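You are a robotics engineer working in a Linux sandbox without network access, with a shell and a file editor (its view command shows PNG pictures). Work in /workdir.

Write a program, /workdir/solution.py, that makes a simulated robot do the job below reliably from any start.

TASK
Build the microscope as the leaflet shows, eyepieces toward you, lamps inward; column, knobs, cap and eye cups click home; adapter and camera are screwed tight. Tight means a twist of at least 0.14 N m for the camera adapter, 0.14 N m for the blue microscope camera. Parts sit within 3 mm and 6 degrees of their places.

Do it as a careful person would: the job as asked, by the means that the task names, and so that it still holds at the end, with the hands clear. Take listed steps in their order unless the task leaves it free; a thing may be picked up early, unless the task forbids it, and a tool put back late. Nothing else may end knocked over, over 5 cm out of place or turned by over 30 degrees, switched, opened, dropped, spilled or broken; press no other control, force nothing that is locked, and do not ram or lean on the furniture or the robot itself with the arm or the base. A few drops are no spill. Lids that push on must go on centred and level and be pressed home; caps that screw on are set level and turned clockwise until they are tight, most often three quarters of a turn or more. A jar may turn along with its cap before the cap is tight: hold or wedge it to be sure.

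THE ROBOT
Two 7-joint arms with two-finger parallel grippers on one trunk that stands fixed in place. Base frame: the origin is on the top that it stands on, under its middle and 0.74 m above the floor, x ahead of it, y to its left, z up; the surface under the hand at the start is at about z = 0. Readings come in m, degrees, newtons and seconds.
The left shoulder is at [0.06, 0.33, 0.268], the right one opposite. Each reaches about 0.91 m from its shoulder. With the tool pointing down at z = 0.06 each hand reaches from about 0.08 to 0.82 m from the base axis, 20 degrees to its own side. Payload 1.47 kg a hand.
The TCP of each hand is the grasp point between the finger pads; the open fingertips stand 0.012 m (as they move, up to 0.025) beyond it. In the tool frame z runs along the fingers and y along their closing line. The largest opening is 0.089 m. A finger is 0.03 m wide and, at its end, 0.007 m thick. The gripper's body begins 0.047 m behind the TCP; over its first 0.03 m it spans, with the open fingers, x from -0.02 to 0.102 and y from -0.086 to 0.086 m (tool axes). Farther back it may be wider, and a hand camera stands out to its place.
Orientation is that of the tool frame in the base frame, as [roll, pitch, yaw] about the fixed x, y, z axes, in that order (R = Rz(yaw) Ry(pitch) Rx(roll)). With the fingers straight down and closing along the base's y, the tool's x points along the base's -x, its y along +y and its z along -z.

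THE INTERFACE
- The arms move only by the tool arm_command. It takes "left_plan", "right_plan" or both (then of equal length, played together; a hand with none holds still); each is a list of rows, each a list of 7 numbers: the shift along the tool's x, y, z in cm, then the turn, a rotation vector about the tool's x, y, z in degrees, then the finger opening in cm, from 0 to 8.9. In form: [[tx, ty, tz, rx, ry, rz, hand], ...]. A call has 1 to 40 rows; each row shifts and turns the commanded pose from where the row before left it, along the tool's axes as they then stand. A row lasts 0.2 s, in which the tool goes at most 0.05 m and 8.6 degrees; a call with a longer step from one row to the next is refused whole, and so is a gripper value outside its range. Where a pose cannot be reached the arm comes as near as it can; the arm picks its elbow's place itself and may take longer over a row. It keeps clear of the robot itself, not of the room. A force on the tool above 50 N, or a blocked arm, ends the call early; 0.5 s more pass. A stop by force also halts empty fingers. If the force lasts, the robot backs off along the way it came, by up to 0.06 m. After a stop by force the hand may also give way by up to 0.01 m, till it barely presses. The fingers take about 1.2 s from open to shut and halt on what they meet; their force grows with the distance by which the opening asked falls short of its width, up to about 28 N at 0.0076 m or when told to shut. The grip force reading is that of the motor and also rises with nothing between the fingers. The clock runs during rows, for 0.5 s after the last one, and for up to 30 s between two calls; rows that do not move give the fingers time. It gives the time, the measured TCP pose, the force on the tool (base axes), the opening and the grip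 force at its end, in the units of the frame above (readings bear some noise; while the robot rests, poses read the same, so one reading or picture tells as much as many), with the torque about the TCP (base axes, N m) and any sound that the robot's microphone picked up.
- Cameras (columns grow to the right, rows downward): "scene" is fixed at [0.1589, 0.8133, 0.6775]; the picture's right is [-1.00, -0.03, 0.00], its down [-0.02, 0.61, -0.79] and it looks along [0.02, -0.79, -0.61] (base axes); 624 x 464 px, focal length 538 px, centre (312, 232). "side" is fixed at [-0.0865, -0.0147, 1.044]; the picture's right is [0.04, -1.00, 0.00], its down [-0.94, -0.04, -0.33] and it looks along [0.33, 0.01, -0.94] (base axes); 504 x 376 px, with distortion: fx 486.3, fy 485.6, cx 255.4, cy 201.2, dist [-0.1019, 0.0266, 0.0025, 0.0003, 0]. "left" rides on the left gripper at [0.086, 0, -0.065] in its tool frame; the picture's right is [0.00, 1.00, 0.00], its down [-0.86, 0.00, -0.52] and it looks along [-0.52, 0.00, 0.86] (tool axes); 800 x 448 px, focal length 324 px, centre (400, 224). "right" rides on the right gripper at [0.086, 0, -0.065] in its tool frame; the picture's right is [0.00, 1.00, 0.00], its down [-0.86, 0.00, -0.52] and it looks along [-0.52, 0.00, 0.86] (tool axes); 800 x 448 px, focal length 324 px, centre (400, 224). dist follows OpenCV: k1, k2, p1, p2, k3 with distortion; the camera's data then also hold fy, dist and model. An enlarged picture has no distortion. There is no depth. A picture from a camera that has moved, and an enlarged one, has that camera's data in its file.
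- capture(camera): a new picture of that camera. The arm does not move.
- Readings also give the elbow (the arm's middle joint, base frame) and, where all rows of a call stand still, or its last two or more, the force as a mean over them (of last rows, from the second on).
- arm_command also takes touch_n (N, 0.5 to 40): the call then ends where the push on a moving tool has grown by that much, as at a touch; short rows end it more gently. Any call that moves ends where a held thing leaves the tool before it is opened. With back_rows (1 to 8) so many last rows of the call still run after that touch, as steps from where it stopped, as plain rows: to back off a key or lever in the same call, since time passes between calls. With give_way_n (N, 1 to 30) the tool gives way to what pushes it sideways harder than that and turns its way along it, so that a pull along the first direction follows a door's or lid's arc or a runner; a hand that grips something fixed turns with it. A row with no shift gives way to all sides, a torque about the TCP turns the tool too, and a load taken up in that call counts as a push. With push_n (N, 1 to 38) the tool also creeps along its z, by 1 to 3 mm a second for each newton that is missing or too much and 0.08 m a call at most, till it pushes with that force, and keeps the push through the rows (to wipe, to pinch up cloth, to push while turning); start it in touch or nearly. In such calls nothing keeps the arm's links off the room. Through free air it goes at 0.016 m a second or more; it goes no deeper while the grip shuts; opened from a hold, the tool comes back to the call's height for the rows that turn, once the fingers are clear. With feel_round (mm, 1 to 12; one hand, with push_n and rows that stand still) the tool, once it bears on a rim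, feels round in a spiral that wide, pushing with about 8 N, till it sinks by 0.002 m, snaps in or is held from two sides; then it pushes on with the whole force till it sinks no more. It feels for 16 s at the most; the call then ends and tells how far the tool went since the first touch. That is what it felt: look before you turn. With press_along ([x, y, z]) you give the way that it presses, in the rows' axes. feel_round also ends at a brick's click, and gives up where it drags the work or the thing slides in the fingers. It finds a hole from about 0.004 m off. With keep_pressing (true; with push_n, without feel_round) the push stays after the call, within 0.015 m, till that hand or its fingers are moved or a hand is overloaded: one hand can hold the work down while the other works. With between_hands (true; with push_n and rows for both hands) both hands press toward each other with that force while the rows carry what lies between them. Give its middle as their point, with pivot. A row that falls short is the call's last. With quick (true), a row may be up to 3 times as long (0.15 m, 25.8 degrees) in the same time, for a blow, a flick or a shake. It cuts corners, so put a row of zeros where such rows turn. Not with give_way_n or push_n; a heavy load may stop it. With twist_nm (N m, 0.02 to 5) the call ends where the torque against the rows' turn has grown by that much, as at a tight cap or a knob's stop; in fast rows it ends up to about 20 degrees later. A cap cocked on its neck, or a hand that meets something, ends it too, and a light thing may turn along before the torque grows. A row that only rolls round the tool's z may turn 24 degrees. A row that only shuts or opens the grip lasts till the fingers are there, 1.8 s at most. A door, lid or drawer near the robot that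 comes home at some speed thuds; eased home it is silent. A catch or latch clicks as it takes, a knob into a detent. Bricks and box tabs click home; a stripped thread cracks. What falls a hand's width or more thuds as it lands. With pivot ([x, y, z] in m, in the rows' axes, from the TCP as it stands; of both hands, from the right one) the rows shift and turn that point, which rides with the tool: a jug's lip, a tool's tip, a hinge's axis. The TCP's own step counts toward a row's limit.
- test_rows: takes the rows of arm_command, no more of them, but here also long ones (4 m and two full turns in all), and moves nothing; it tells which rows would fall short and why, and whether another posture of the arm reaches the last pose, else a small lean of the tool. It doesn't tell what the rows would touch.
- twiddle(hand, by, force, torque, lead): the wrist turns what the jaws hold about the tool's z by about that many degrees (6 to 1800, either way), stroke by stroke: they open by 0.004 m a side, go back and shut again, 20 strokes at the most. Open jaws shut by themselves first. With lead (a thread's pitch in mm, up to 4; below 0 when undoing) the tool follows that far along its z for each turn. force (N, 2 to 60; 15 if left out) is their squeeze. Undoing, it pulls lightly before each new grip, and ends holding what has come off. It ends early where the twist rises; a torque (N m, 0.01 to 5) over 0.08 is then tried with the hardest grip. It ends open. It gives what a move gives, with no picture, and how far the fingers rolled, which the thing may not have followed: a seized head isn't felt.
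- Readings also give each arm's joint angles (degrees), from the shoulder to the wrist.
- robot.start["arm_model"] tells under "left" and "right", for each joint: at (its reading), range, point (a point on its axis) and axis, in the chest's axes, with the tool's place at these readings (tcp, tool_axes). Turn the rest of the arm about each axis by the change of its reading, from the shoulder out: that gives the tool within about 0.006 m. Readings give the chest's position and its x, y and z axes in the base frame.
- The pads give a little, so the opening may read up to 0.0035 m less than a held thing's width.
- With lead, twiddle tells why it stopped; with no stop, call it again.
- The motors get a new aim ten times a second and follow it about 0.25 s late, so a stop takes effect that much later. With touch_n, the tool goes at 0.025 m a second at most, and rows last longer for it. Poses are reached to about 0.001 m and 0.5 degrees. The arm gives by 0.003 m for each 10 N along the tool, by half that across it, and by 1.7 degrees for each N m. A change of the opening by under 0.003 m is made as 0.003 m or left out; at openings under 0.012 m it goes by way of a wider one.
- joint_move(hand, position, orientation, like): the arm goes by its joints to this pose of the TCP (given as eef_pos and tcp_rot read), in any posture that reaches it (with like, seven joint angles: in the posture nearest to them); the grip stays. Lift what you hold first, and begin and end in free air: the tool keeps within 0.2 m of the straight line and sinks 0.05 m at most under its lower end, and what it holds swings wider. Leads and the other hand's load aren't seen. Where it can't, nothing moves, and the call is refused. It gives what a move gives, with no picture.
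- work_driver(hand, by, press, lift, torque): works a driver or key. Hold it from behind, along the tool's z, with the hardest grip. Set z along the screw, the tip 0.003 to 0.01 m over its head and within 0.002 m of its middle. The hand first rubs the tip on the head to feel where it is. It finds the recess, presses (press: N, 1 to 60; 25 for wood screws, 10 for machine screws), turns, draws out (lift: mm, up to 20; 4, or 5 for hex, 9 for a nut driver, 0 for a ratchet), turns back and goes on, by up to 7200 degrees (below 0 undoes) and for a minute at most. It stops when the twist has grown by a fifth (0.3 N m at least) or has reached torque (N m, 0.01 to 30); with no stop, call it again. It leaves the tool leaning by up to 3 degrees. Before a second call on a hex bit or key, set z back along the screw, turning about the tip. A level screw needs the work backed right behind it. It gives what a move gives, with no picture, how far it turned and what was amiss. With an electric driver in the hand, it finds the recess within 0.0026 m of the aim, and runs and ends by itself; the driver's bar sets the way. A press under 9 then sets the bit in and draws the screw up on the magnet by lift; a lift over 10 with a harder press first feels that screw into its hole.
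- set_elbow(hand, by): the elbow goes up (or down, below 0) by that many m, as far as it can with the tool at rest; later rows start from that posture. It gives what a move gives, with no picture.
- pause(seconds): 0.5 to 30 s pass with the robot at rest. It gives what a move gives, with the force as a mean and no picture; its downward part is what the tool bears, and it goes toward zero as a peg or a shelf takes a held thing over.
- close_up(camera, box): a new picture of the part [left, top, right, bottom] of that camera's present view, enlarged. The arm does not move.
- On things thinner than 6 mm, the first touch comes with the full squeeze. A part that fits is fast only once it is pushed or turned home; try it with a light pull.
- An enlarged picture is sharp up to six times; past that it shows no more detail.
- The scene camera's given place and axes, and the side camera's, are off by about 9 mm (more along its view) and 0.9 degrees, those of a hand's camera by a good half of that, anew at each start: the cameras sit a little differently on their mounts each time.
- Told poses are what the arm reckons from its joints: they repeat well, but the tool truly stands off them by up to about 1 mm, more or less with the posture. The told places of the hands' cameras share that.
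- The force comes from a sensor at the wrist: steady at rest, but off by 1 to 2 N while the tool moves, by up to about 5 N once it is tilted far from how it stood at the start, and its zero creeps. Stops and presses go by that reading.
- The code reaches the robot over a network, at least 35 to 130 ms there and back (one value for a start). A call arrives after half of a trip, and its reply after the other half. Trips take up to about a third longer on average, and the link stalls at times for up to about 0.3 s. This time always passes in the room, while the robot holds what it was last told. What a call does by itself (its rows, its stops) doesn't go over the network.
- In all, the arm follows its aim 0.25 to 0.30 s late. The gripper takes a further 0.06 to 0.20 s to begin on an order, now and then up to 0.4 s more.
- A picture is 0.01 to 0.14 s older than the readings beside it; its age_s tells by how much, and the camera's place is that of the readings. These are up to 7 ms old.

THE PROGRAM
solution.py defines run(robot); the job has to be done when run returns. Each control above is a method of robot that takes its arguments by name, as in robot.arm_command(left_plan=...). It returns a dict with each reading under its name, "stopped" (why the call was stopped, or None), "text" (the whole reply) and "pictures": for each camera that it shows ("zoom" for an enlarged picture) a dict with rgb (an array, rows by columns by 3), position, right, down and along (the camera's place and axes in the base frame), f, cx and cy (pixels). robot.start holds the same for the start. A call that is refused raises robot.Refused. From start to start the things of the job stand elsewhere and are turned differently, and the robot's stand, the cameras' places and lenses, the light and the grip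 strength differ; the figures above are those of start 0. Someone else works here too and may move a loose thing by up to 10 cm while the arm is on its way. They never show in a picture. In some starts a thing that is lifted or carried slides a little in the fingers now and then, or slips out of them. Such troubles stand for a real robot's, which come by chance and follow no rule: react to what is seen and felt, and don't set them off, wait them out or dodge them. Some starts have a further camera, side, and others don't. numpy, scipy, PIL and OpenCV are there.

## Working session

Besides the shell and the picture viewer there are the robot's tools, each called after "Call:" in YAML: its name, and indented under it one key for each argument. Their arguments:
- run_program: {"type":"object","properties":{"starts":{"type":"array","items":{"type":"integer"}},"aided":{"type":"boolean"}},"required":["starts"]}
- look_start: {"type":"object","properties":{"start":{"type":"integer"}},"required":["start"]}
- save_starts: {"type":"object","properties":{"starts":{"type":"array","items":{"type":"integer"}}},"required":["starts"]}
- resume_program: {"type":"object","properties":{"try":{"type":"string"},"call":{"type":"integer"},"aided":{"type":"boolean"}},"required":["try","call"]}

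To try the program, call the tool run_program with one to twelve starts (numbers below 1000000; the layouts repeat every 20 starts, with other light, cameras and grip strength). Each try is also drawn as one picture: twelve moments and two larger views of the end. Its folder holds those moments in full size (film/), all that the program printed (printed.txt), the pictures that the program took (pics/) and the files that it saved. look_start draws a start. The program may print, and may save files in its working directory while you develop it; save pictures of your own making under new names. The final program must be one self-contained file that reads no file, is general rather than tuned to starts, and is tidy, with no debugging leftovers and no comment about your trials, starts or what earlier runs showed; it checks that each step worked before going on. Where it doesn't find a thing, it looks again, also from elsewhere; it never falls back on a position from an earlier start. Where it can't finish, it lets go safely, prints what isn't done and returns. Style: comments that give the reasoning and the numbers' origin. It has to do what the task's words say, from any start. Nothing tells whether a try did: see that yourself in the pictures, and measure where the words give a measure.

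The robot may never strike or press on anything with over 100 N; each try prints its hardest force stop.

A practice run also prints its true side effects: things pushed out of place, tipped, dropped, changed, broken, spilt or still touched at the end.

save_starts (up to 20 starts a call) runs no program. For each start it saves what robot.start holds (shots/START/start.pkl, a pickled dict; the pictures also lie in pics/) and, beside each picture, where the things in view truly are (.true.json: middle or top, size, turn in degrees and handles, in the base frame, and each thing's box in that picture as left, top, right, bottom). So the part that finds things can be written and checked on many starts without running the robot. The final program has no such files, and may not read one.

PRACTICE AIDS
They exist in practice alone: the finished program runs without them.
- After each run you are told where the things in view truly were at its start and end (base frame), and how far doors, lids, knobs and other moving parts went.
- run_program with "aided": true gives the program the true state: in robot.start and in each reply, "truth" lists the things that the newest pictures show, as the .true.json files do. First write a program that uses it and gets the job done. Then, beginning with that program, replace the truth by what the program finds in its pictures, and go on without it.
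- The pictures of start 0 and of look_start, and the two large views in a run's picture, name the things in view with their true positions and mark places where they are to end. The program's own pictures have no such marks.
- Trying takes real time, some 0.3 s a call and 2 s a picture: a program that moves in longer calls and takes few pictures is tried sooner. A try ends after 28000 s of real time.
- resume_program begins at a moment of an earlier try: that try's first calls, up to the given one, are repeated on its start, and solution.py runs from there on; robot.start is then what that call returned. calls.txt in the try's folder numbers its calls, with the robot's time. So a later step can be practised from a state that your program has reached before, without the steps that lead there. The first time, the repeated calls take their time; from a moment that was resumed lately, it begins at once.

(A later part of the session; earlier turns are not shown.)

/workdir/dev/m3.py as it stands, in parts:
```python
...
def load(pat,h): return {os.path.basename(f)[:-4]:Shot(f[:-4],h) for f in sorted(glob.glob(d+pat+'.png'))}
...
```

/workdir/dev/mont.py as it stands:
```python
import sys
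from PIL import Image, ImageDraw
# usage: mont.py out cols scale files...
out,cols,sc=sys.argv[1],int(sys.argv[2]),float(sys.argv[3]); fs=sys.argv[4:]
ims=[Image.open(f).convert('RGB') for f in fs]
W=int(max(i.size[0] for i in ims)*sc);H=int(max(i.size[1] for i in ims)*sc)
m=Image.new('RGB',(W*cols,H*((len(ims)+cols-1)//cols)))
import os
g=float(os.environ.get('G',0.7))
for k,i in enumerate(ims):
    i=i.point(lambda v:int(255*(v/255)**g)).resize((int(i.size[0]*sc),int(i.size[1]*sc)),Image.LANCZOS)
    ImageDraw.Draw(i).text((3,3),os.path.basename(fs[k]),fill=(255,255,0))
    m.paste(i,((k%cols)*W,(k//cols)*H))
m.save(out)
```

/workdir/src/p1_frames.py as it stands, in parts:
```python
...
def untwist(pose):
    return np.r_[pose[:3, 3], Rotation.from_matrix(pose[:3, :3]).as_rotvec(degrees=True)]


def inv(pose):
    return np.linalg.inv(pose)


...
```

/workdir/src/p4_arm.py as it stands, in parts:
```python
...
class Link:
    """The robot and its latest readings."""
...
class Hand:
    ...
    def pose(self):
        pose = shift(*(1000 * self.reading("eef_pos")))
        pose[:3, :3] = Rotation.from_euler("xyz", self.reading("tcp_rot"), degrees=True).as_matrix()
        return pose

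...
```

Call:
run_program:
  starts: [0]

```text
start 0: the program crashed; ended at 164 s after 108 calls; force stops 0; side effects: ms column is still touched; picture: runs/008_start0/film.png
truly, at the start (base frame, m): stage plate middle [0.199, 0.269, 0.009], turned -99.0 degrees; stage clip middle [0.203, 0.335, 0.019], turned -90.0 degrees; stage clip middle [0.203, 0.39, 0.019], turned -90.0 degrees; spot lamp middle [0.272, -0.158, 0.045], turned -90.0 degrees; spot lamp middle [0.272, -0.224, 0.045], turned -90.0 degrees; height spacer middle [0.272, 0.239, 0.025], turned -91.0 degrees; focus arm middle [0.34, 0.314, 0.026], turned -90.0 degrees; objective lens middle [0.381, -0.056, 0.03], turned -87.0 degrees; microscope head middle [0.379, -0.178, 0.056], turned -90.0 degrees; eyepiece middle [0.198, -0.148, 0.03], turned -90.0 degrees; eyepiece middle [0.198, -0.214, 0.03], turned -90.0 degrees; microscope column middle [0.37, 0.402, 0.093], turned -90.0 degrees; focus knob middle [0.19, -0.075, 0.021], turned 0.0 degrees; focus knob middle [0.256, -0.065, 0.021], turned 0.0 degrees; column cap middle [0.348, 0.223, 0.011], turned -83.0 degrees; rubber eye cup middle [0.209, -0.273, 0.013], turned -88.0 degrees
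truly, at the end (base frame, m): stage plate middle [0.261, 0.091, 0.029], turned -128.0 degrees; stage clip middle [0.288, 0.063, 0.038], turned -126.0 degrees; stage clip middle [0.289, 0.118, 0.038], turned -56.0 degrees; spot lamp middle [0.272, -0.158, 0.045], turned -90.0 degrees; spot lamp middle [0.272, -0.224, 0.045], turned -90.0 degrees; height spacer middle [0.272, 0.239, 0.025], turned -91.0 degrees; focus arm middle [0.34, 0.314, 0.026], turned -90.0 degrees; objective lens middle [0.381, -0.056, 0.03], turned -87.0 degrees; microscope head middle [0.379, -0.178, 0.056], turned -90.0 degrees; eyepiece middle [0.198, -0.148, 0.03], turned -90.0 degrees; eyepiece middle [0.198, -0.214, 0.03], turned -90.0 degrees; microscope column middle [0.374, 0.09, 0.113], turned -90.0 degrees; focus knob middle [0.19, -0.075, 0.021], turned 0.0 degrees; focus knob middle [0.256, -0.065, 0.021], turned 0.0 degrees; column cap middle [0.348, 0.223, 0.011], turned -83.0 degrees; rubber eye cup middle [0.209, -0.273, 0.013], turned -88.0 degrees
as was asked; the commanded pose now lies on the row's line, as far along as the tool got ["stopped in row 9 (left hand): the force on the tool changed by as much as was asked; the commanded pose now lies on the row's line, as far along as the tool got"] []
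95 column slid t 144.3 p d[ 0.9  -0.5  19.57  0.1   0.4  -0.  ] F [ 0.3  0.4 -1.5] M [0.0, -0.01, -0.01] w 30.1 28.2 q [ 35. -12.   2. 135.   1.  58.  37.]
      # 96 arm_command stopped in row 6 (left hand): the force on the tool changed by as much as was asked; the commanded pose now lies on the row's line, as far along as the tool got ["stopped in row 6 (left hand): the force on the tool changed by as much as was asked; the commanded pose now lies on the row's line, as far along as the tool got"] []
96 column down t 146.2 p d[ 0.9  -0.7  19.57  0.1   0.4  -0.  ] F [ 0.4  0.3 -1.6] M [0.05, -0.02, 0.0] w 30.1 28.0 q [ 35. -12.   2. 135.   1.  58.  37.]
97 column pushed 15 t 148.4 p d[ 1.8  -1.2  18.97  0.2   0.3  -0.  ] F [-0.9  2.  13.1] M [0.3, 0.23, 0.01] w 30.1 28.1 q [ 35. -12.   2. 134.   0.  57.  37.]
      # 98 arm_command None ['heard: snap'] ['heard']
98 column pushed 25 t 150.7 p d[ 1.9  -0.5  17.27  0.1   0.1  -0.1 ] F [-5.1  7.9 21.7] M [0.24, 0.21, -0.09] w 30.1 27.4 q [ 35. -12.   2. 135.   1.  57.  37.]
99 column pushed 35 t 153.0 p d[ 3.8  -0.2   6.37  0.   -0.1  -0.  ] F [-3.4  9.8 26.6] M [0.25, 0.15, -0.1] w 30.1 27.4 q [ 35. -11.   2. 136.   0.  55.  37.]
100 column eased t 154.6 p d[ 3.1   0.1   6.17  0.   -0.2  -0.  ] F [ 7.2  2.1 -2.2] M [-0.03, -0.24, -0.11] w 30.1 28.1 q [ 35. -11.   2. 136.   0.  54.  37.]
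101 column open t 156.1 p d[ 3.2   0.2   6.17 -0.1  -0.2  -0.  ] F [0.2 0.2 0.4] M [-0.02, 0.01, 0.01] w 40.3 0.0 q [ 35. -11.   2. 136.   0.  54.  37.]
Traceback (most recent call last):
  File "solution.py", line 690, in run
    T=shift(373.2,89.5,230)@facing_down(yaw); l.grip(w); l.reach(T); l.reach(up(T,-85)); l.move(up(T,-140),stride=1.5,touch_n=3); log(l,'palm'); l.move(T)
                                                                     ~~~~~~~^^^^^^^^^^^
  File "solution.py", line 531, in reach
    raise Failure(f"the {self.name} hand fell {norm(miss[:3]):.0f} mm short ({reply['stopped']})")
<run_path>.Failure: the left hand fell 11 mm short (None)
```

```bash
cd /workdir; cat runs/008_start0/printed.txt | cut -c1-230
```

```text
===== plate after call 0
stage plate -> right cost 9.46 clear 10.0 1.0 lean 0 yaw 30 -0 [ 61.  44.  20.  90. -18.  49.  58.] [ 65.  16.   0. 129.  -0.  34.  65.]
1 swung 0 0 t 4.3 p d[-0.4  0.7  0.1 -0.1 -0.2  0.2] F [ 0.1 -0.3  0.4] M [0.06, 0.02, 0.01] w 88.9 0.0 q [-15. -20.  -1. 112.  -0.  88. -15.]
3 swung 0 240 t 8.9 p d[-0.8   0.3   0.01  0.01 -0.22 -0.1 ] F [-0.1 -0.1  0. ] M [0.01, -0.02, 0.0] w 72.1 0.1 q [ 66.  34.  20.  53. -11.  94.  52.]
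10 plate at t 19.0 p d[-0.6  -0.1  -0.49  0.    0.   -0.4 ] F [ 0.2 -0.2 -0.2] M [0.03, 0.03, 0.0] w 72.1 0.0 q [ 63.  43.  17.  90. -16.  48.  57.]
12 plate shut t 21.2 p d[-0.6  -0.1  -0.29  0.    0.   -0.4 ] F [ 0.2 -0.3  0. ] M [0.02, 0.04, 0.0] w 57.7 27.6 q [ 63.  43.  17.  90. -16.  48.  57.]
13 plate lifted t 22.6 p d[ 0.5   0.3  -0.09 -0.   -0.    0.1 ] F [ 0.  -0.2 -0.5] M [0.03, 0.01, 0.0] w 57.7 27.7 q [ 63.  43.  17.  90. -15.  49.  56.]
15 swung 280 0 t 28.3 p d[ 0.   -0.8  -0.19 -0.    0.1   0.1 ] F [ 0.   0.1 -0.4] M [-0.03, 0.01, 0.0] w 57.7 27.1 q [ 62.  12.   2. 129.  -0.  39.  65.]
21 plate mouth t 33.2 p d[0.2  0.3  6.11 0.1  0.1  0.1 ] F [ 0.2  0.1 -0.4] M [-0.02, 0.02, 0.0] w 57.7 27.3 q [ 62.  15.   2. 129.  -1.  35.  65.]
22 plate entered t 35.6 p d[-0.3   0.3   1.21  0.1  -0.5   0.2 ] F [-0.8 -1.6  2.5] M [0.05, -0.01, 0.0] w 57.7 27.5 q [ 63.  16.   2. 130.  -2.  34.  66.]
      # 23 arm_command stopped in row 5 (right hand): the force on the tool changed by as much as was asked; the commanded pose now lies on the row's line, as far along as the tool got ["stopped in row 5 (right hand): the force on
23 plate down t 37.3 p d[-0.6  -0.3   0.41  0.2  -0.5   0.2 ] F [-0.3 -1.1  0.7] M [0.0, 0.0, 0.01] w 57.7 27.7 q [ 63.  16.   2. 130.  -2.  34.  66.]
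24 plate open t 38.4 p d[-0.6  -0.2   0.31 -0.3  -0.5   0.2 ] F [ 0.  -0.2 -0.2] M [0.02, -0.01, 0.01] w 67.5 0.0 q [ 63.  16.   2. 129.  -2.  35.  66.]
===== clip1 after call 26
stage clip -> right cost 5.07 clear 6.0 6.0 lean 10 yaw -60 -95 [ 61.  50.  20.  78. -11.  46. 140.] [ 57.   9.   0. 141.  12.  23. 142.]
28 swung 0 160 t 47.0 p d[ 0.18  0.1  -0.24 -0.01  0.22  0.13] F [ 0.  -0.3 -0.3] M [0.04, -0.01, -0.01] w 27.6 0.0 q [ 64.  40.  19.  56.  -5.  78. 138.]
35 clip1 at t 56.4 p d[-0.42  0.   -0.64  0.09  0.05  0.  ] F [-0.1 -0.2  0. ] M [0.03, -0.02, 0.01] w 27.6 0.1 q [ 64.  50.  15.  79.  -6.  46. 137.]
37 clip1 shut t 57.8 p d[-0.22  0.   -0.44  0.02 -0.44 -0.07] F [0.1 0.  0.1] M [0.04, -0.03, 0.0] w 12.9 28.0 q [ 64.  49.  15.  79.  -6.  46. 137.]
38 clip1 lifted t 59.5 p d[-0.42  0.4  -0.24  0.09  0.05 -0.  ] F [-0.1 -0.3 -0.2] M [0.04, -0.02, -0.01] w 12.9 28.2 q [ 64.  48.  16.  78.  -6.  48. 137.]
40 swung 200 0 t 64.6 p d[ 0.15 -0.27  0.36  0.08 -0.2   0.17] F [-0.3 -0.2 -0.1] M [0.02, -0.04, 0.0] w 12.9 27.9 q [ 55.   3.   2. 140.   9.  28. 144.]
46 clip1 mouth t 69.5 p d[ 0.65  0.43  9.96 -0.02 -0.2   0.17] F [-0.3 -0.2  0. ] M [0.02, -0.05, -0.01] w 12.9 27.8 q [ 55.   7.   2. 140.  10.  24. 143.]
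47 clip1 entered t 72.0 p d[-0.05  0.23  5.26  0.08 -0.2   0.17] F [0.2 0.6 1.5] M [0.07, -0.06, 0.0] w 12.9 27.9 q [ 55.   8.   2. 140.  11.  23. 142.]
48 clip1 down t 74.8 p d[-0.25  0.53 -1.54  0.18 -0.21  0.26] F [-0.4  1.3  4.3] M [0.1, -0.02, 0.0] w 12.9 28.0 q [ 55.   9.   2. 141.  11.  22. 142.]
49 clip1 open t 76.5 p d[-0.25  0.53 -1.64  0.08 -0.2   0.17] F [-0.3 -0.3  0.3] M [0.04, -0.05, 0.0] w 22.7 0.1 q [ 55.   9.   2. 140.  11.  22. 142.]
===== clip2 after call 51
stage clip -> right cost 5.93 clear 7.0 7.0 lean 18 yaw -60 -25 [ 51.  64.  40.  65. -29.  48. 145.] [ 56.  24.   0. 115.  25.  47.  63.]
53 swung 0 0 t 87.0 p d[-0.4   0.54  0.15 -0.22 -0.02  0.03] F [-0.2 -0.6 -0.2] M [0.09, -0.03, -0.02] w 26.9 0.0 q [ 63.  52.  19.  64.  -2.  53. 134.]
58 clip2 at t 92.8 p d[-0.1  -0.16  0.05 -0.34 -0.42  0.44] F [-0.3 -0.6 -0.2] M [0.08, -0.04, -0.01] w 26.9 0.1 q [ 64.  58.  18.  66.  -3.  45. 133.]
60 clip2 shut t 94.4 p d[-0.1  -0.16  0.05 -0.34 -0.42  0.44] F [-0.2 -0.6 -0.2] M [0.1, -0.04, -0.02] w 13.3 27.7 q [ 64.  58.  18.  66.  -3.  45. 133.]
61 clip2 lifted t 96.1 p d[ 0.1   0.34  0.05  0.13 -0.03 -0.13] F [-0.3 -0.7 -0.3] M [0.11, -0.04, -0.03] w 13.3 28.3 q [ 63.  56.  18.  66.  -2.  46. 133.]
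63 swung 40 40 t 100.2 p d[ 0.27 -0.86  0.25  0.08  0.18 -0.  ] F [-0.1 -0.7 -0.7] M [0.11, 0.0, -0.02] w 13.3 28.2 q [ 53.  16.   2. 112.  21.  57.  67.]
69 clip2 mouth t 105.3 p d[-0.23  0.04 10.15 -0.04  0.13  0.03] F [-0.2 -0.7 -1. ] M [0.1, 0.01, -0.03] w 12.9 27.7 q [ 53.  22.   3. 114.  23.  49.  64.]
70 clip2 entered t 107.7 p d[-0.23  0.04  3.95 -0.13  0.17  0.06] F [-0.1 -0.6 -0.7] M [0.09, -0.01, -0.02] w 12.9 27.7 q [ 53.  23.   3. 115.  23.  48.  64.]
71 clip2 down t 110.2 p d[-0.23  0.04 -1.35 -0.09  0.26  0.06] F [-0.9 -1.1  2. ] M [0.06, 0.06, -0.01] w 12.9 27.1 q [ 53.  24.   3. 115.  23.  47.  64.]
72 clip2 open t 111.4 p d[ 0.27 -0.16 -2.75 -0.09  0.26  0.06] F [ 0.  -0.6 -0.7] M [0.11, 0.03, -0.02] w 22.7 0.0 q [ 53.  24.   3. 115.  23.  47.  64.]
===== column after call 74
column -> left cost 0.00 clear 20.0 20.0 lean 0 yaw 0 0 [-13. -26.   0. 151.   0.  55. -13.] [ 37. -11.   0. 137.   0.  53.  37.]
75 swung 0 0 t 116.4 p d[0.  0.5 0.2 0.1 0.2 0.2] F [-0.1 -0.1 -0.3] M [0.02, -0.01, 0.0] w 22.7 0.1 q [ -4. -19.  -0. 108.   0.  92.  -5.]
77 swung 0 0 t 119.6 p d[ 0.    0.    0.17  0.   -0.2  -0.  ] F [-0.1  0.1 -0.2] M [-0.02, -0.01, 0.01] w 44.1 0.0 q [-14. -31.   0. 142.   0.  68. -13.]
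82 column at t 125.5 p d[-0.1   0.1   0.27  0.   -0.3   0.  ] F [ 0.4  0.1 -0.1] M [-0.02, 0.06, 0.01] w 44.1 0.0 q [-13. -27.   0. 151.   0.  55. -13.]
84 column shut t 127.0 p d[ 0.    0.2   0.27  0.   -0.3   0.  ] F [0.2 0.4 0. ] M [-0.04, 0.04, 0.01] w 30.1 27.7 q [-13. -27.   0. 151.   0.  55. -13.]
85 column lifted t 129.5 p d[ 0.4   0.2  -0.93  0.    0.1   0.  ] F [ 0.1 -0.1 -2.6] M [0.01, 0.02, 0.01] w 30.1 28.2 q [-13. -29.   0. 147.   0.  62. -13.]
87 swung 40 0 t 133.7 p d[ 0.7   0.6  -0.03  0.    0.1   0.  ] F [ 0.  -0.3 -2.5] M [0.03, 0.0, 0.0] w 30.1 28.1 q [ 36. -15.   2. 129.   1.  66.  37.]
93 column mouth t 139.4 p d[ 0.1  -0.2  46.37  0.   -0.4   0.  ] F [ 0.2 -0.2 -2.5] M [0.02, 0.03, 0.01] w 30.1 27.5 q [ 36. -14.   2. 132.   0.  61.  37.]
94 column entered t 141.9 p d[ 0.5  -0.4  39.67  0.1   0.1  -0.  ] F [ 1.1  0.  -2.7] M [0.05, -0.22, 0.03] w 30.1 27.6 q [ 36. -13.   2. 133.   0.  61.  37.]
      # 95 arm_command stopped in row 9 (left hand): the force on the tool changed by as much as was asked; the commanded pose now lies on the row's line, as far along as the tool got ["stopped in row 9 (left hand): the force on t
95 column slid t 144.3 p d[ 0.9  -0.5  19.57  0.1   0.4  -0.  ] F [ 0.3  0.4 -1.5] M [0.0, -0.01, -0.01] w 30.1 28.2 q [ 35. -12.   2. 135.   1.  58.  37.]
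      # 96 arm_command stopped in row 6 (left hand): the force on the tool changed by as much as was asked; the commanded pose now lies on the row's line, as far along as the tool got ["stopped in row 6 (left hand): the force on t
96 column down t 146.2 p d[ 0.9  -0.7  19.57  0.1   0.4  -0.  ] F [ 0.4  0.3 -1.6] M [0.05, -0.02, 0.0] w 30.1 28.0 q [ 35. -12.   2. 135.   1.  58.  37.]
97 column pushed 15 t 148.4 p d[ 1.8  -1.2  18.97  0.2   0.3  -0.  ] F [-0.9  2.  13.1] M [0.3, 0.23, 0.01] w 30.1 28.1 q [ 35. -12.   2. 134.   0.  57.  37.]
      # 98 arm_command None ['heard: snap'] ['heard']
98 column pushed 25 t 150.7 p d[ 1.9  -0.5  17.27  0.1   0.1  -0.1 ] F [-5.1  7.9 21.7] M [0.24, 0.21, -0.09] w 30.1 27.4 q [ 35. -12.   2. 135.   1.  57.  37.]
99 column pushed 35 t 153.0 p d[ 3.8  -0.2   6.37  0.   -0.1  -0.  ] F [-3.4  9.8 26.6] M [0.25, 0.15, -0.1] w 30.1 27.4 q [ 35. -11.   2. 136.   0.  55.  37.]
100 column eased t 154.6 p d[ 3.1   0.1   6.17  0.   -0.2  -0.  ] F [ 7.2  2.1 -2.2] M [-0.03, -0.24, -0.11] w 30.1 28.1 q [ 35. -11.   2. 136.   0.  54.  37.]
101 column open t 156.1 p d[ 3.2   0.2   6.17 -0.1  -0.2  -0.  ] F [0.2 0.2 0.4] M [-0.02, 0.01, 0.01] w 40.3 0.0 q [ 35. -11.   2. 136.   0.  54.  37.]
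Traceback (most recent call last):
  File "solution.py", line 690, in run
    T=shift(373.2,89.5,230)@facing_down(yaw); l.grip(w); l.reach(T); l.reach(up(T,-85)); l.move(up(T,-140),stride=1.5,touch_n=3); log(l,'palm'); l.move(T)
                                                                     ~~~~~~~^^^^^^^^^^^
  File "solution.py", line 531, in reach
    raise Failure(f"the {self.name} hand fell {norm(miss[:3]):.0f} mm short ({reply['stopped']})")
<run_path>.Failure: the left hand fell 11 mm short (None)
```

```bash
cd /workdir; d=runs/008_start0; G=0.6 python3 dev/mont.py pics/a.png 3 0.66 $d/plate_c.png $d/plate_d.png $d/plate_e.png $d/clip1_a.png $d/clip1_b.png $d/clip1_d.png $d/clip2_a.png $d/clip2_d.png $d/clip2_e.png $d/column_a.png $d/column_b.png $d/column_c.png $d/column_d.png $d/column_e.png $d/film/11*; tail -8 $d/calls.txt
```

```text
101 156.1 s arm_command
102 157.6 s arm_command
103 158.8 s arm_command
104 158.9 s close_up
105 160.0 s arm_command
106 161.3 s arm_command
107 162.6 s arm_command
108 164.2 s arm_command
```

View /workdir/pics/a.png

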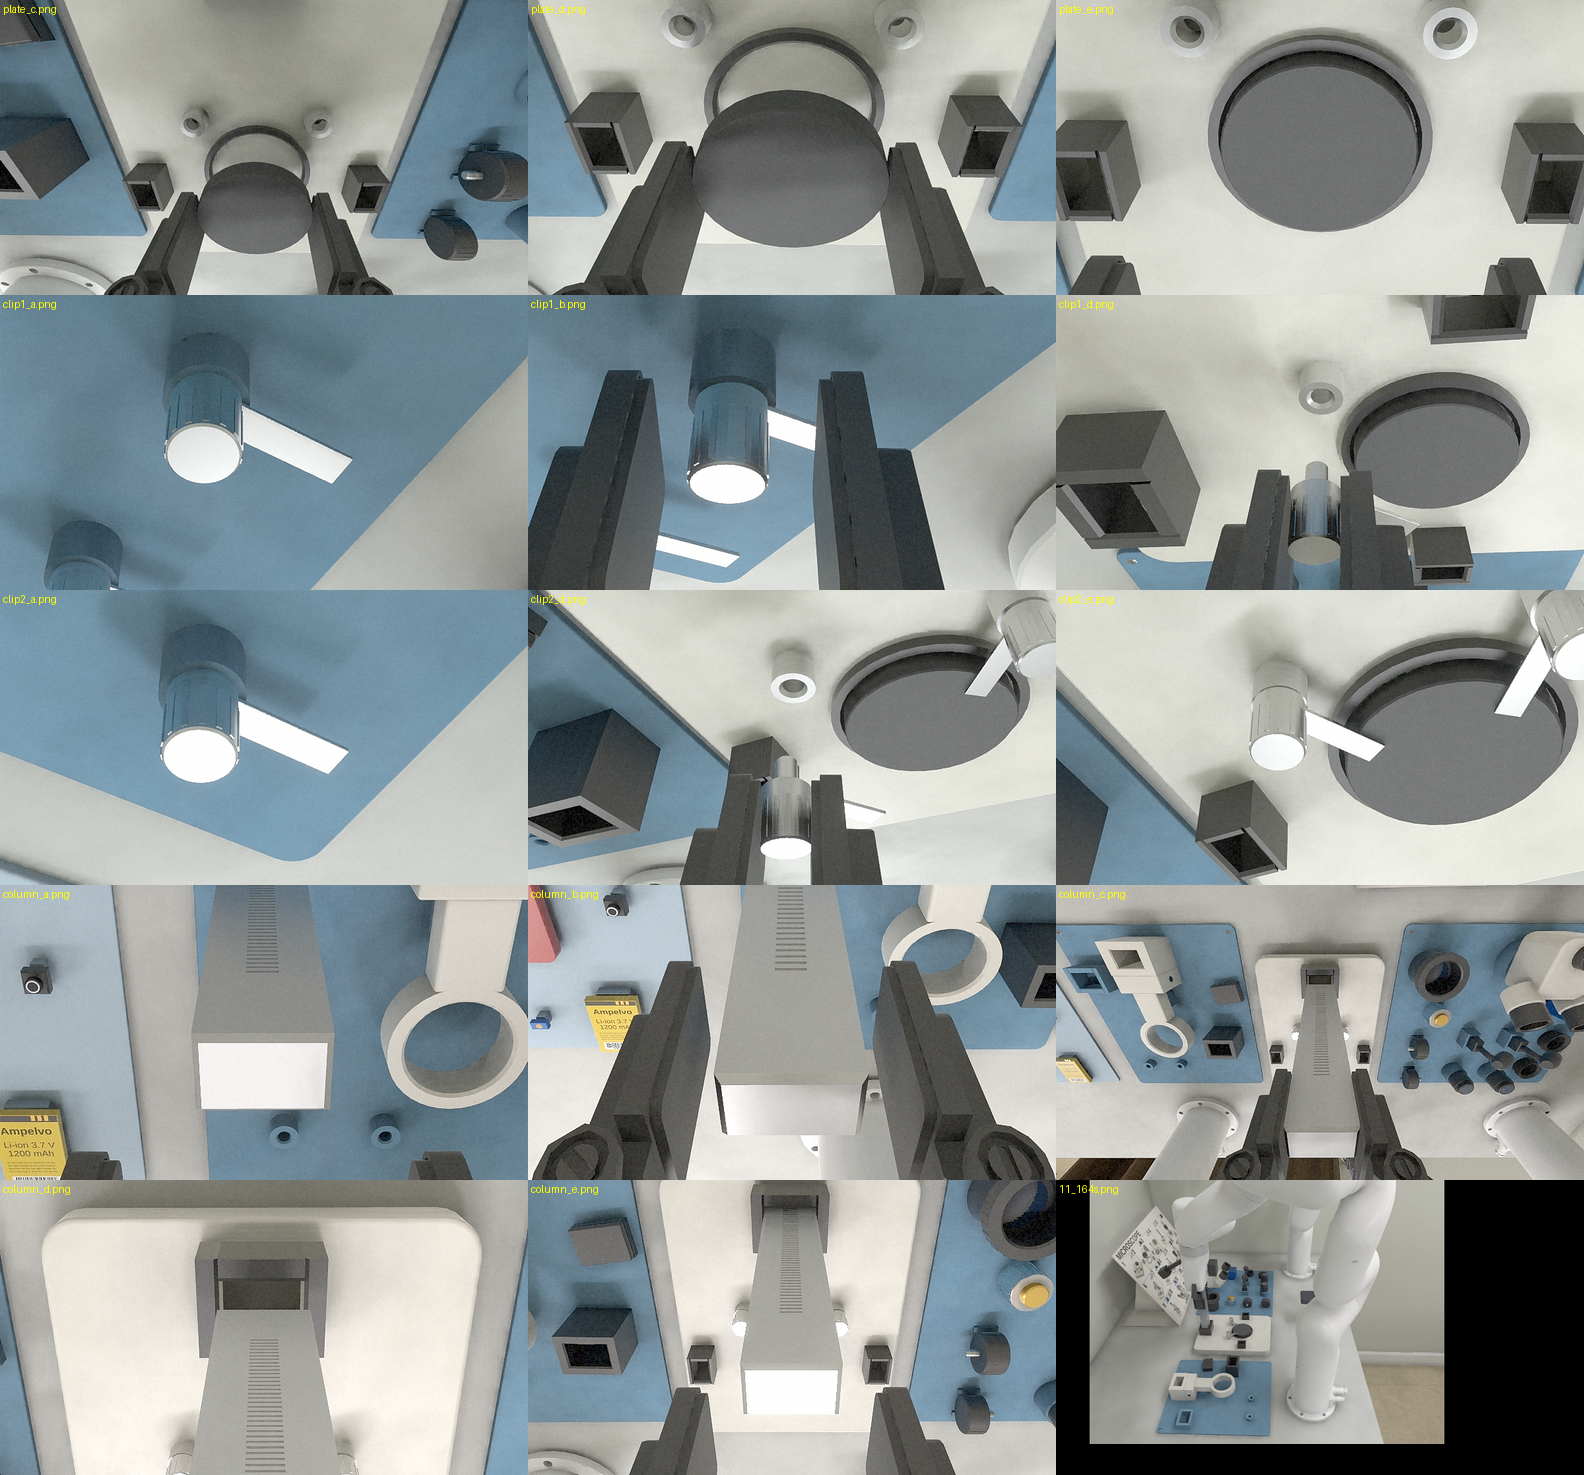

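```bash
cd /workdir; cat > dev/k6.py <<'E'
import pickle,time,json,glob
for f in('src/p1_frames','src/p2_shapes','src/p3_kit','src/p4_arm'): exec(open(f'/workdir/{f}.py').read())
np.set_printoptions(suppress=True,linewidth=200,precision=2)
_a=np.arctan2(.5174,.8557)
MOUNT=np.eye(4); MOUNT[:3,:3]=np.array([[0,1,0],[-np.cos(_a),0,-np.sin(_a)],[-np.sin(_a),0,np.cos(_a)]]).T; MOUNT[:3,3]=(86.2,0,-65)
def told(d):
    U,_,V=np.linalg.svd(np.array([d['right'],d['down'],d['along']]).T); T=np.eye(4); T[:3,:3]=U@V; T[:3,3]=np.array(d['position'])*1000; return T
for i in range(20):
    class R: start=pickle.load(open(f'/workdir/shots/{i}/start.pkl','rb'))
    L=Link(R); o=[]
    for h in('left','right'):
        H=Hand(L,h); p=R.start['pictures'][h]; o+=[untwist(inv(H.pose@MOUNT)@told(p)),p['f'],p['cx'],p['cy']]
    print(i,*o,list(R.start['pictures']))
for f in sorted(glob.glob('runs/008_start0/*_?.json')):
    d=json.load(open(f)); T=told(d)@inv(MOUNT); P=np.array(d['pose']); print(f[16:],d['hand'],P[:3,3]-T[:3,3],untwist(P@inv(T))[3:],d.get('age_s'))
E
python3 dev/k6.py
```

```text
0 [ 0.   -0.26  0.43  0.   -0.1  -0.07] 324.3 400.0 224.0 [ 0.73  0.77 -0.12  0.03 -0.1  -0.04] 324.3 400.0 224.0 ['scene', 'right', 'left', 'side']
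1 [-0.   -0.09  0.53  0.02 -0.    0.01] 324.3 400.0 224.0 [ 0.34  0.77 -0.12  0.04  0.04  0.01] 324.3 400.0 224.0 ['scene', 'right', 'left', 'side']
2 [-0.1  -0.4   2.21  0.01  0.08 -0.13] 324.3 400.0 224.0 [-0.5  -0.6  -0.36 -0.02  0.03 -0.1 ] 324.3 400.0 224.0 ['scene', 'right', 'left', 'side']
3 [ 0.31 -0.03  0.27 -0.05 -0.02 -0.  ] 324.3 400.0 224.0 [ 0.6   0.33 -0.15 -0.09  0.07  0.01] 324.3 400.0 224.0 ['scene', 'right', 'left', 'side']
4 [ 0.1  -0.45 -0.04  0.05 -0.1  -0.09] 324.3 400.0 224.0 [-0.4  -0.39 -0.7   0.04 -0.09 -0.1 ] 324.3 400.0 224.0 ['scene', 'right', 'left', 'side']
5 [-0.1  -0.19  0.29  0.03 -0.04  0.03] 324.3 400.0 224.0 [-0.4   0.22  0.02  0.03 -0.01  0.05] 324.3 400.0 224.0 ['scene', 'right', 'left', 'side']
6 [ 0.35 -0.52  0.27 -0.03  0.    0.03] 324.3 400.0 224.0 [ 0.1  -0.53 -0.67 -0.01  0.08  0.06] 324.3 400.0 224.0 ['scene', 'right', 'left', 'side']
7 [-0.05 -0.7   0.39  0.01  0.11  0.03] 324.3 400.0 224.0 [-0.17 -0.32 -0.43  0.07  0.12  0.  ] 324.3 400.0 224.0 ['scene', 'right', 'left', 'side']
8 [ 0.3  -0.19  0.12 -0.05  0.03 -0.08] 324.3 400.0 224.0 [ 0.7  -0.27 -0.52  0.04  0.04 -0.03] 324.3 400.0 224.0 ['scene', 'right', 'left', 'side']
9 [ 0.1  -0.43  0.15  0.02 -0.01 -0.08] 324.3 400.0 224.0 [ 0.   -0.51 -0.89 -0.03 -0.05 -0.08] 324.3 400.0 224.0 ['scene', 'right', 'left', 'side']
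10 [ 0.1  -0.62  0.44  0.06  0.07  0.  ] 324.3 400.0 224.0 [-0.15 -0.22 -0.78  0.11  0.01  0.05] 324.3 400.0 224.0 ['scene', 'right', 'left', 'side']
11 [-0.1  -0.16  0.26 -0.01 -0.03 -0.  ] 324.3 400.0 224.0 [ 0.4   0.34 -0.2  -0.02  0.04 -0.02] 324.3 400.0 224.0 ['scene', 'right', 'left', 'side']
12 [ 0.4   0.05  0.5  -0.04 -0.05 -0.01] 324.3 400.0 224.0 [ 0.75  0.39 -0.29 -0.04 -0.09 -0.01] 324.3 400.0 224.0 ['scene', 'right', 'left', 'side']
13 [-0.05 -0.04  0.45  0.05 -0.02 -0.03] 324.3 400.0 224.0 [ 0.66  0.55 -0.13  0.03 -0.04 -0.04] 324.3 400.0 224.0 ['scene', 'right', 'left', 'side']
14 [ 0.05 -0.07  0.48 -0.07  0.09  0.04] 324.3 400.0 224.0 [ 0.3   0.34 -0.2  -0.11  0.05  0.07] 324.3 400.0 224.0 ['scene', 'right', 'left', 'side']
15 [ 0.4  -0.16  0.26 -0.01  0.01  0.02] 324.3 400.0 224.0 [ 0.6  -0.02 -0.36 -0.01 -0.01  0.05] 324.3 400.0 224.0 ['scene', 'right', 'left', 'side']
16 [-0.17  0.02  0.36  0.04 -0.08 -0.06] 324.3 400.0 224.0 [-0.2   0.81  0.02 -0.   -0.07 -0.07] 324.3 400.0 224.0 ['scene', 'right', 'left', 'side']
17 [ 0.2  -0.41  0.1  -0.07  0.04 -0.05] 324.3 400.0 224.0 [-0.57  0.07 -0.48 -0.04  0.09 -0.01] 324.3 400.0 224.0 ['scene', 'right', 'left', 'side']
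18 [-0.6   0.07  0.27  0.02 -0.07  0.05] 324.3 400.0 224.0 [-0.4   0.69 -0.34  0.07 -0.09  0.11] 324.3 400.0 224.0 ['scene', 'right', 'left', 'side']
19 [-0.2  -0.02  0.22  0.02  0.02  0.05] 324.3 400.0 224.0 [-0.29  0.58  0.    0.04 -0.01  0.08] 324.3 400.0 224.0 ['scene', 'right', 'left', 'side']
clip1_a.json right [-0.55 -0.51 -0.15] [0.13 0.02 0.03] 0.043
clip1_b.json right [-0.36 -0.64 -0.41] [ 0.17 -0.04  0.02] 0.024
clip1_c.json right [-0.58 -0.35  0.1 ] [ 0.09 -0.05 -0.03] 0.023
clip1_d.json right [-0.58 -0.35  0.1 ] [ 0.09 -0.04 -0.03] 0.042
clip1_e.json right [-0.57 -0.41 -0.02] [ 0.12 -0.05 -0.04] 0.049
clip2_a.json right [-0.35 -0.38 -0.42] [ 0.15 -0.02  0.01] 0.035
clip2_b.json right [-0.6  -0.43 -0.21] [0.13 0.02 0.02] 0.039
clip2_c.json right [-0.41 -0.47 -0.31] [0.1  0.   0.02] 0.032
clip2_d.json right [-0.4  -0.47 -0.32] [ 0.1  -0.    0.02] 0.051
clip2_e.json right [-0.45 -0.57 -0.29] [ 0.09 -0.04 -0.02] 0.051
column_a.json left [-0.36  0.05  0.31] [ 0.05 -0.06  0.02] 0.028
column_b.json left [-0.55 -0.09  0.66] [0.12 0.01 0.02] 0.029
column_c.json left [-0.43  0.29  0.37] [ 0.12 -0.05  0.03] 0.02
column_d.json left [-0.43  0.37  0.28] [ 0.12 -0.05  0.04] 0.05
column_e.json left [-0.33  0.1   0.23] [ 0.14 -0.01  0.04] 0.024
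plate_a.json right [-0.67 -0.63 -0.64] [ 0.09  0.02 -0.03] 0.046
plate_b.json right [-0.89 -0.53 -0.52] [0.1  0.04 0.02] 0.027
plate_c.json right [-0.43 -0.54 -0.33] [ 0.11 -0.05  0.05] 0.048
plate_d.json right [-0.43 -0.55 -0.33] [ 0.11 -0.05  0.05] 0.021
plate_e.json right [-0.54 -0.29 -0.39] [ 0.07 -0.03  0.01] 0.042
```

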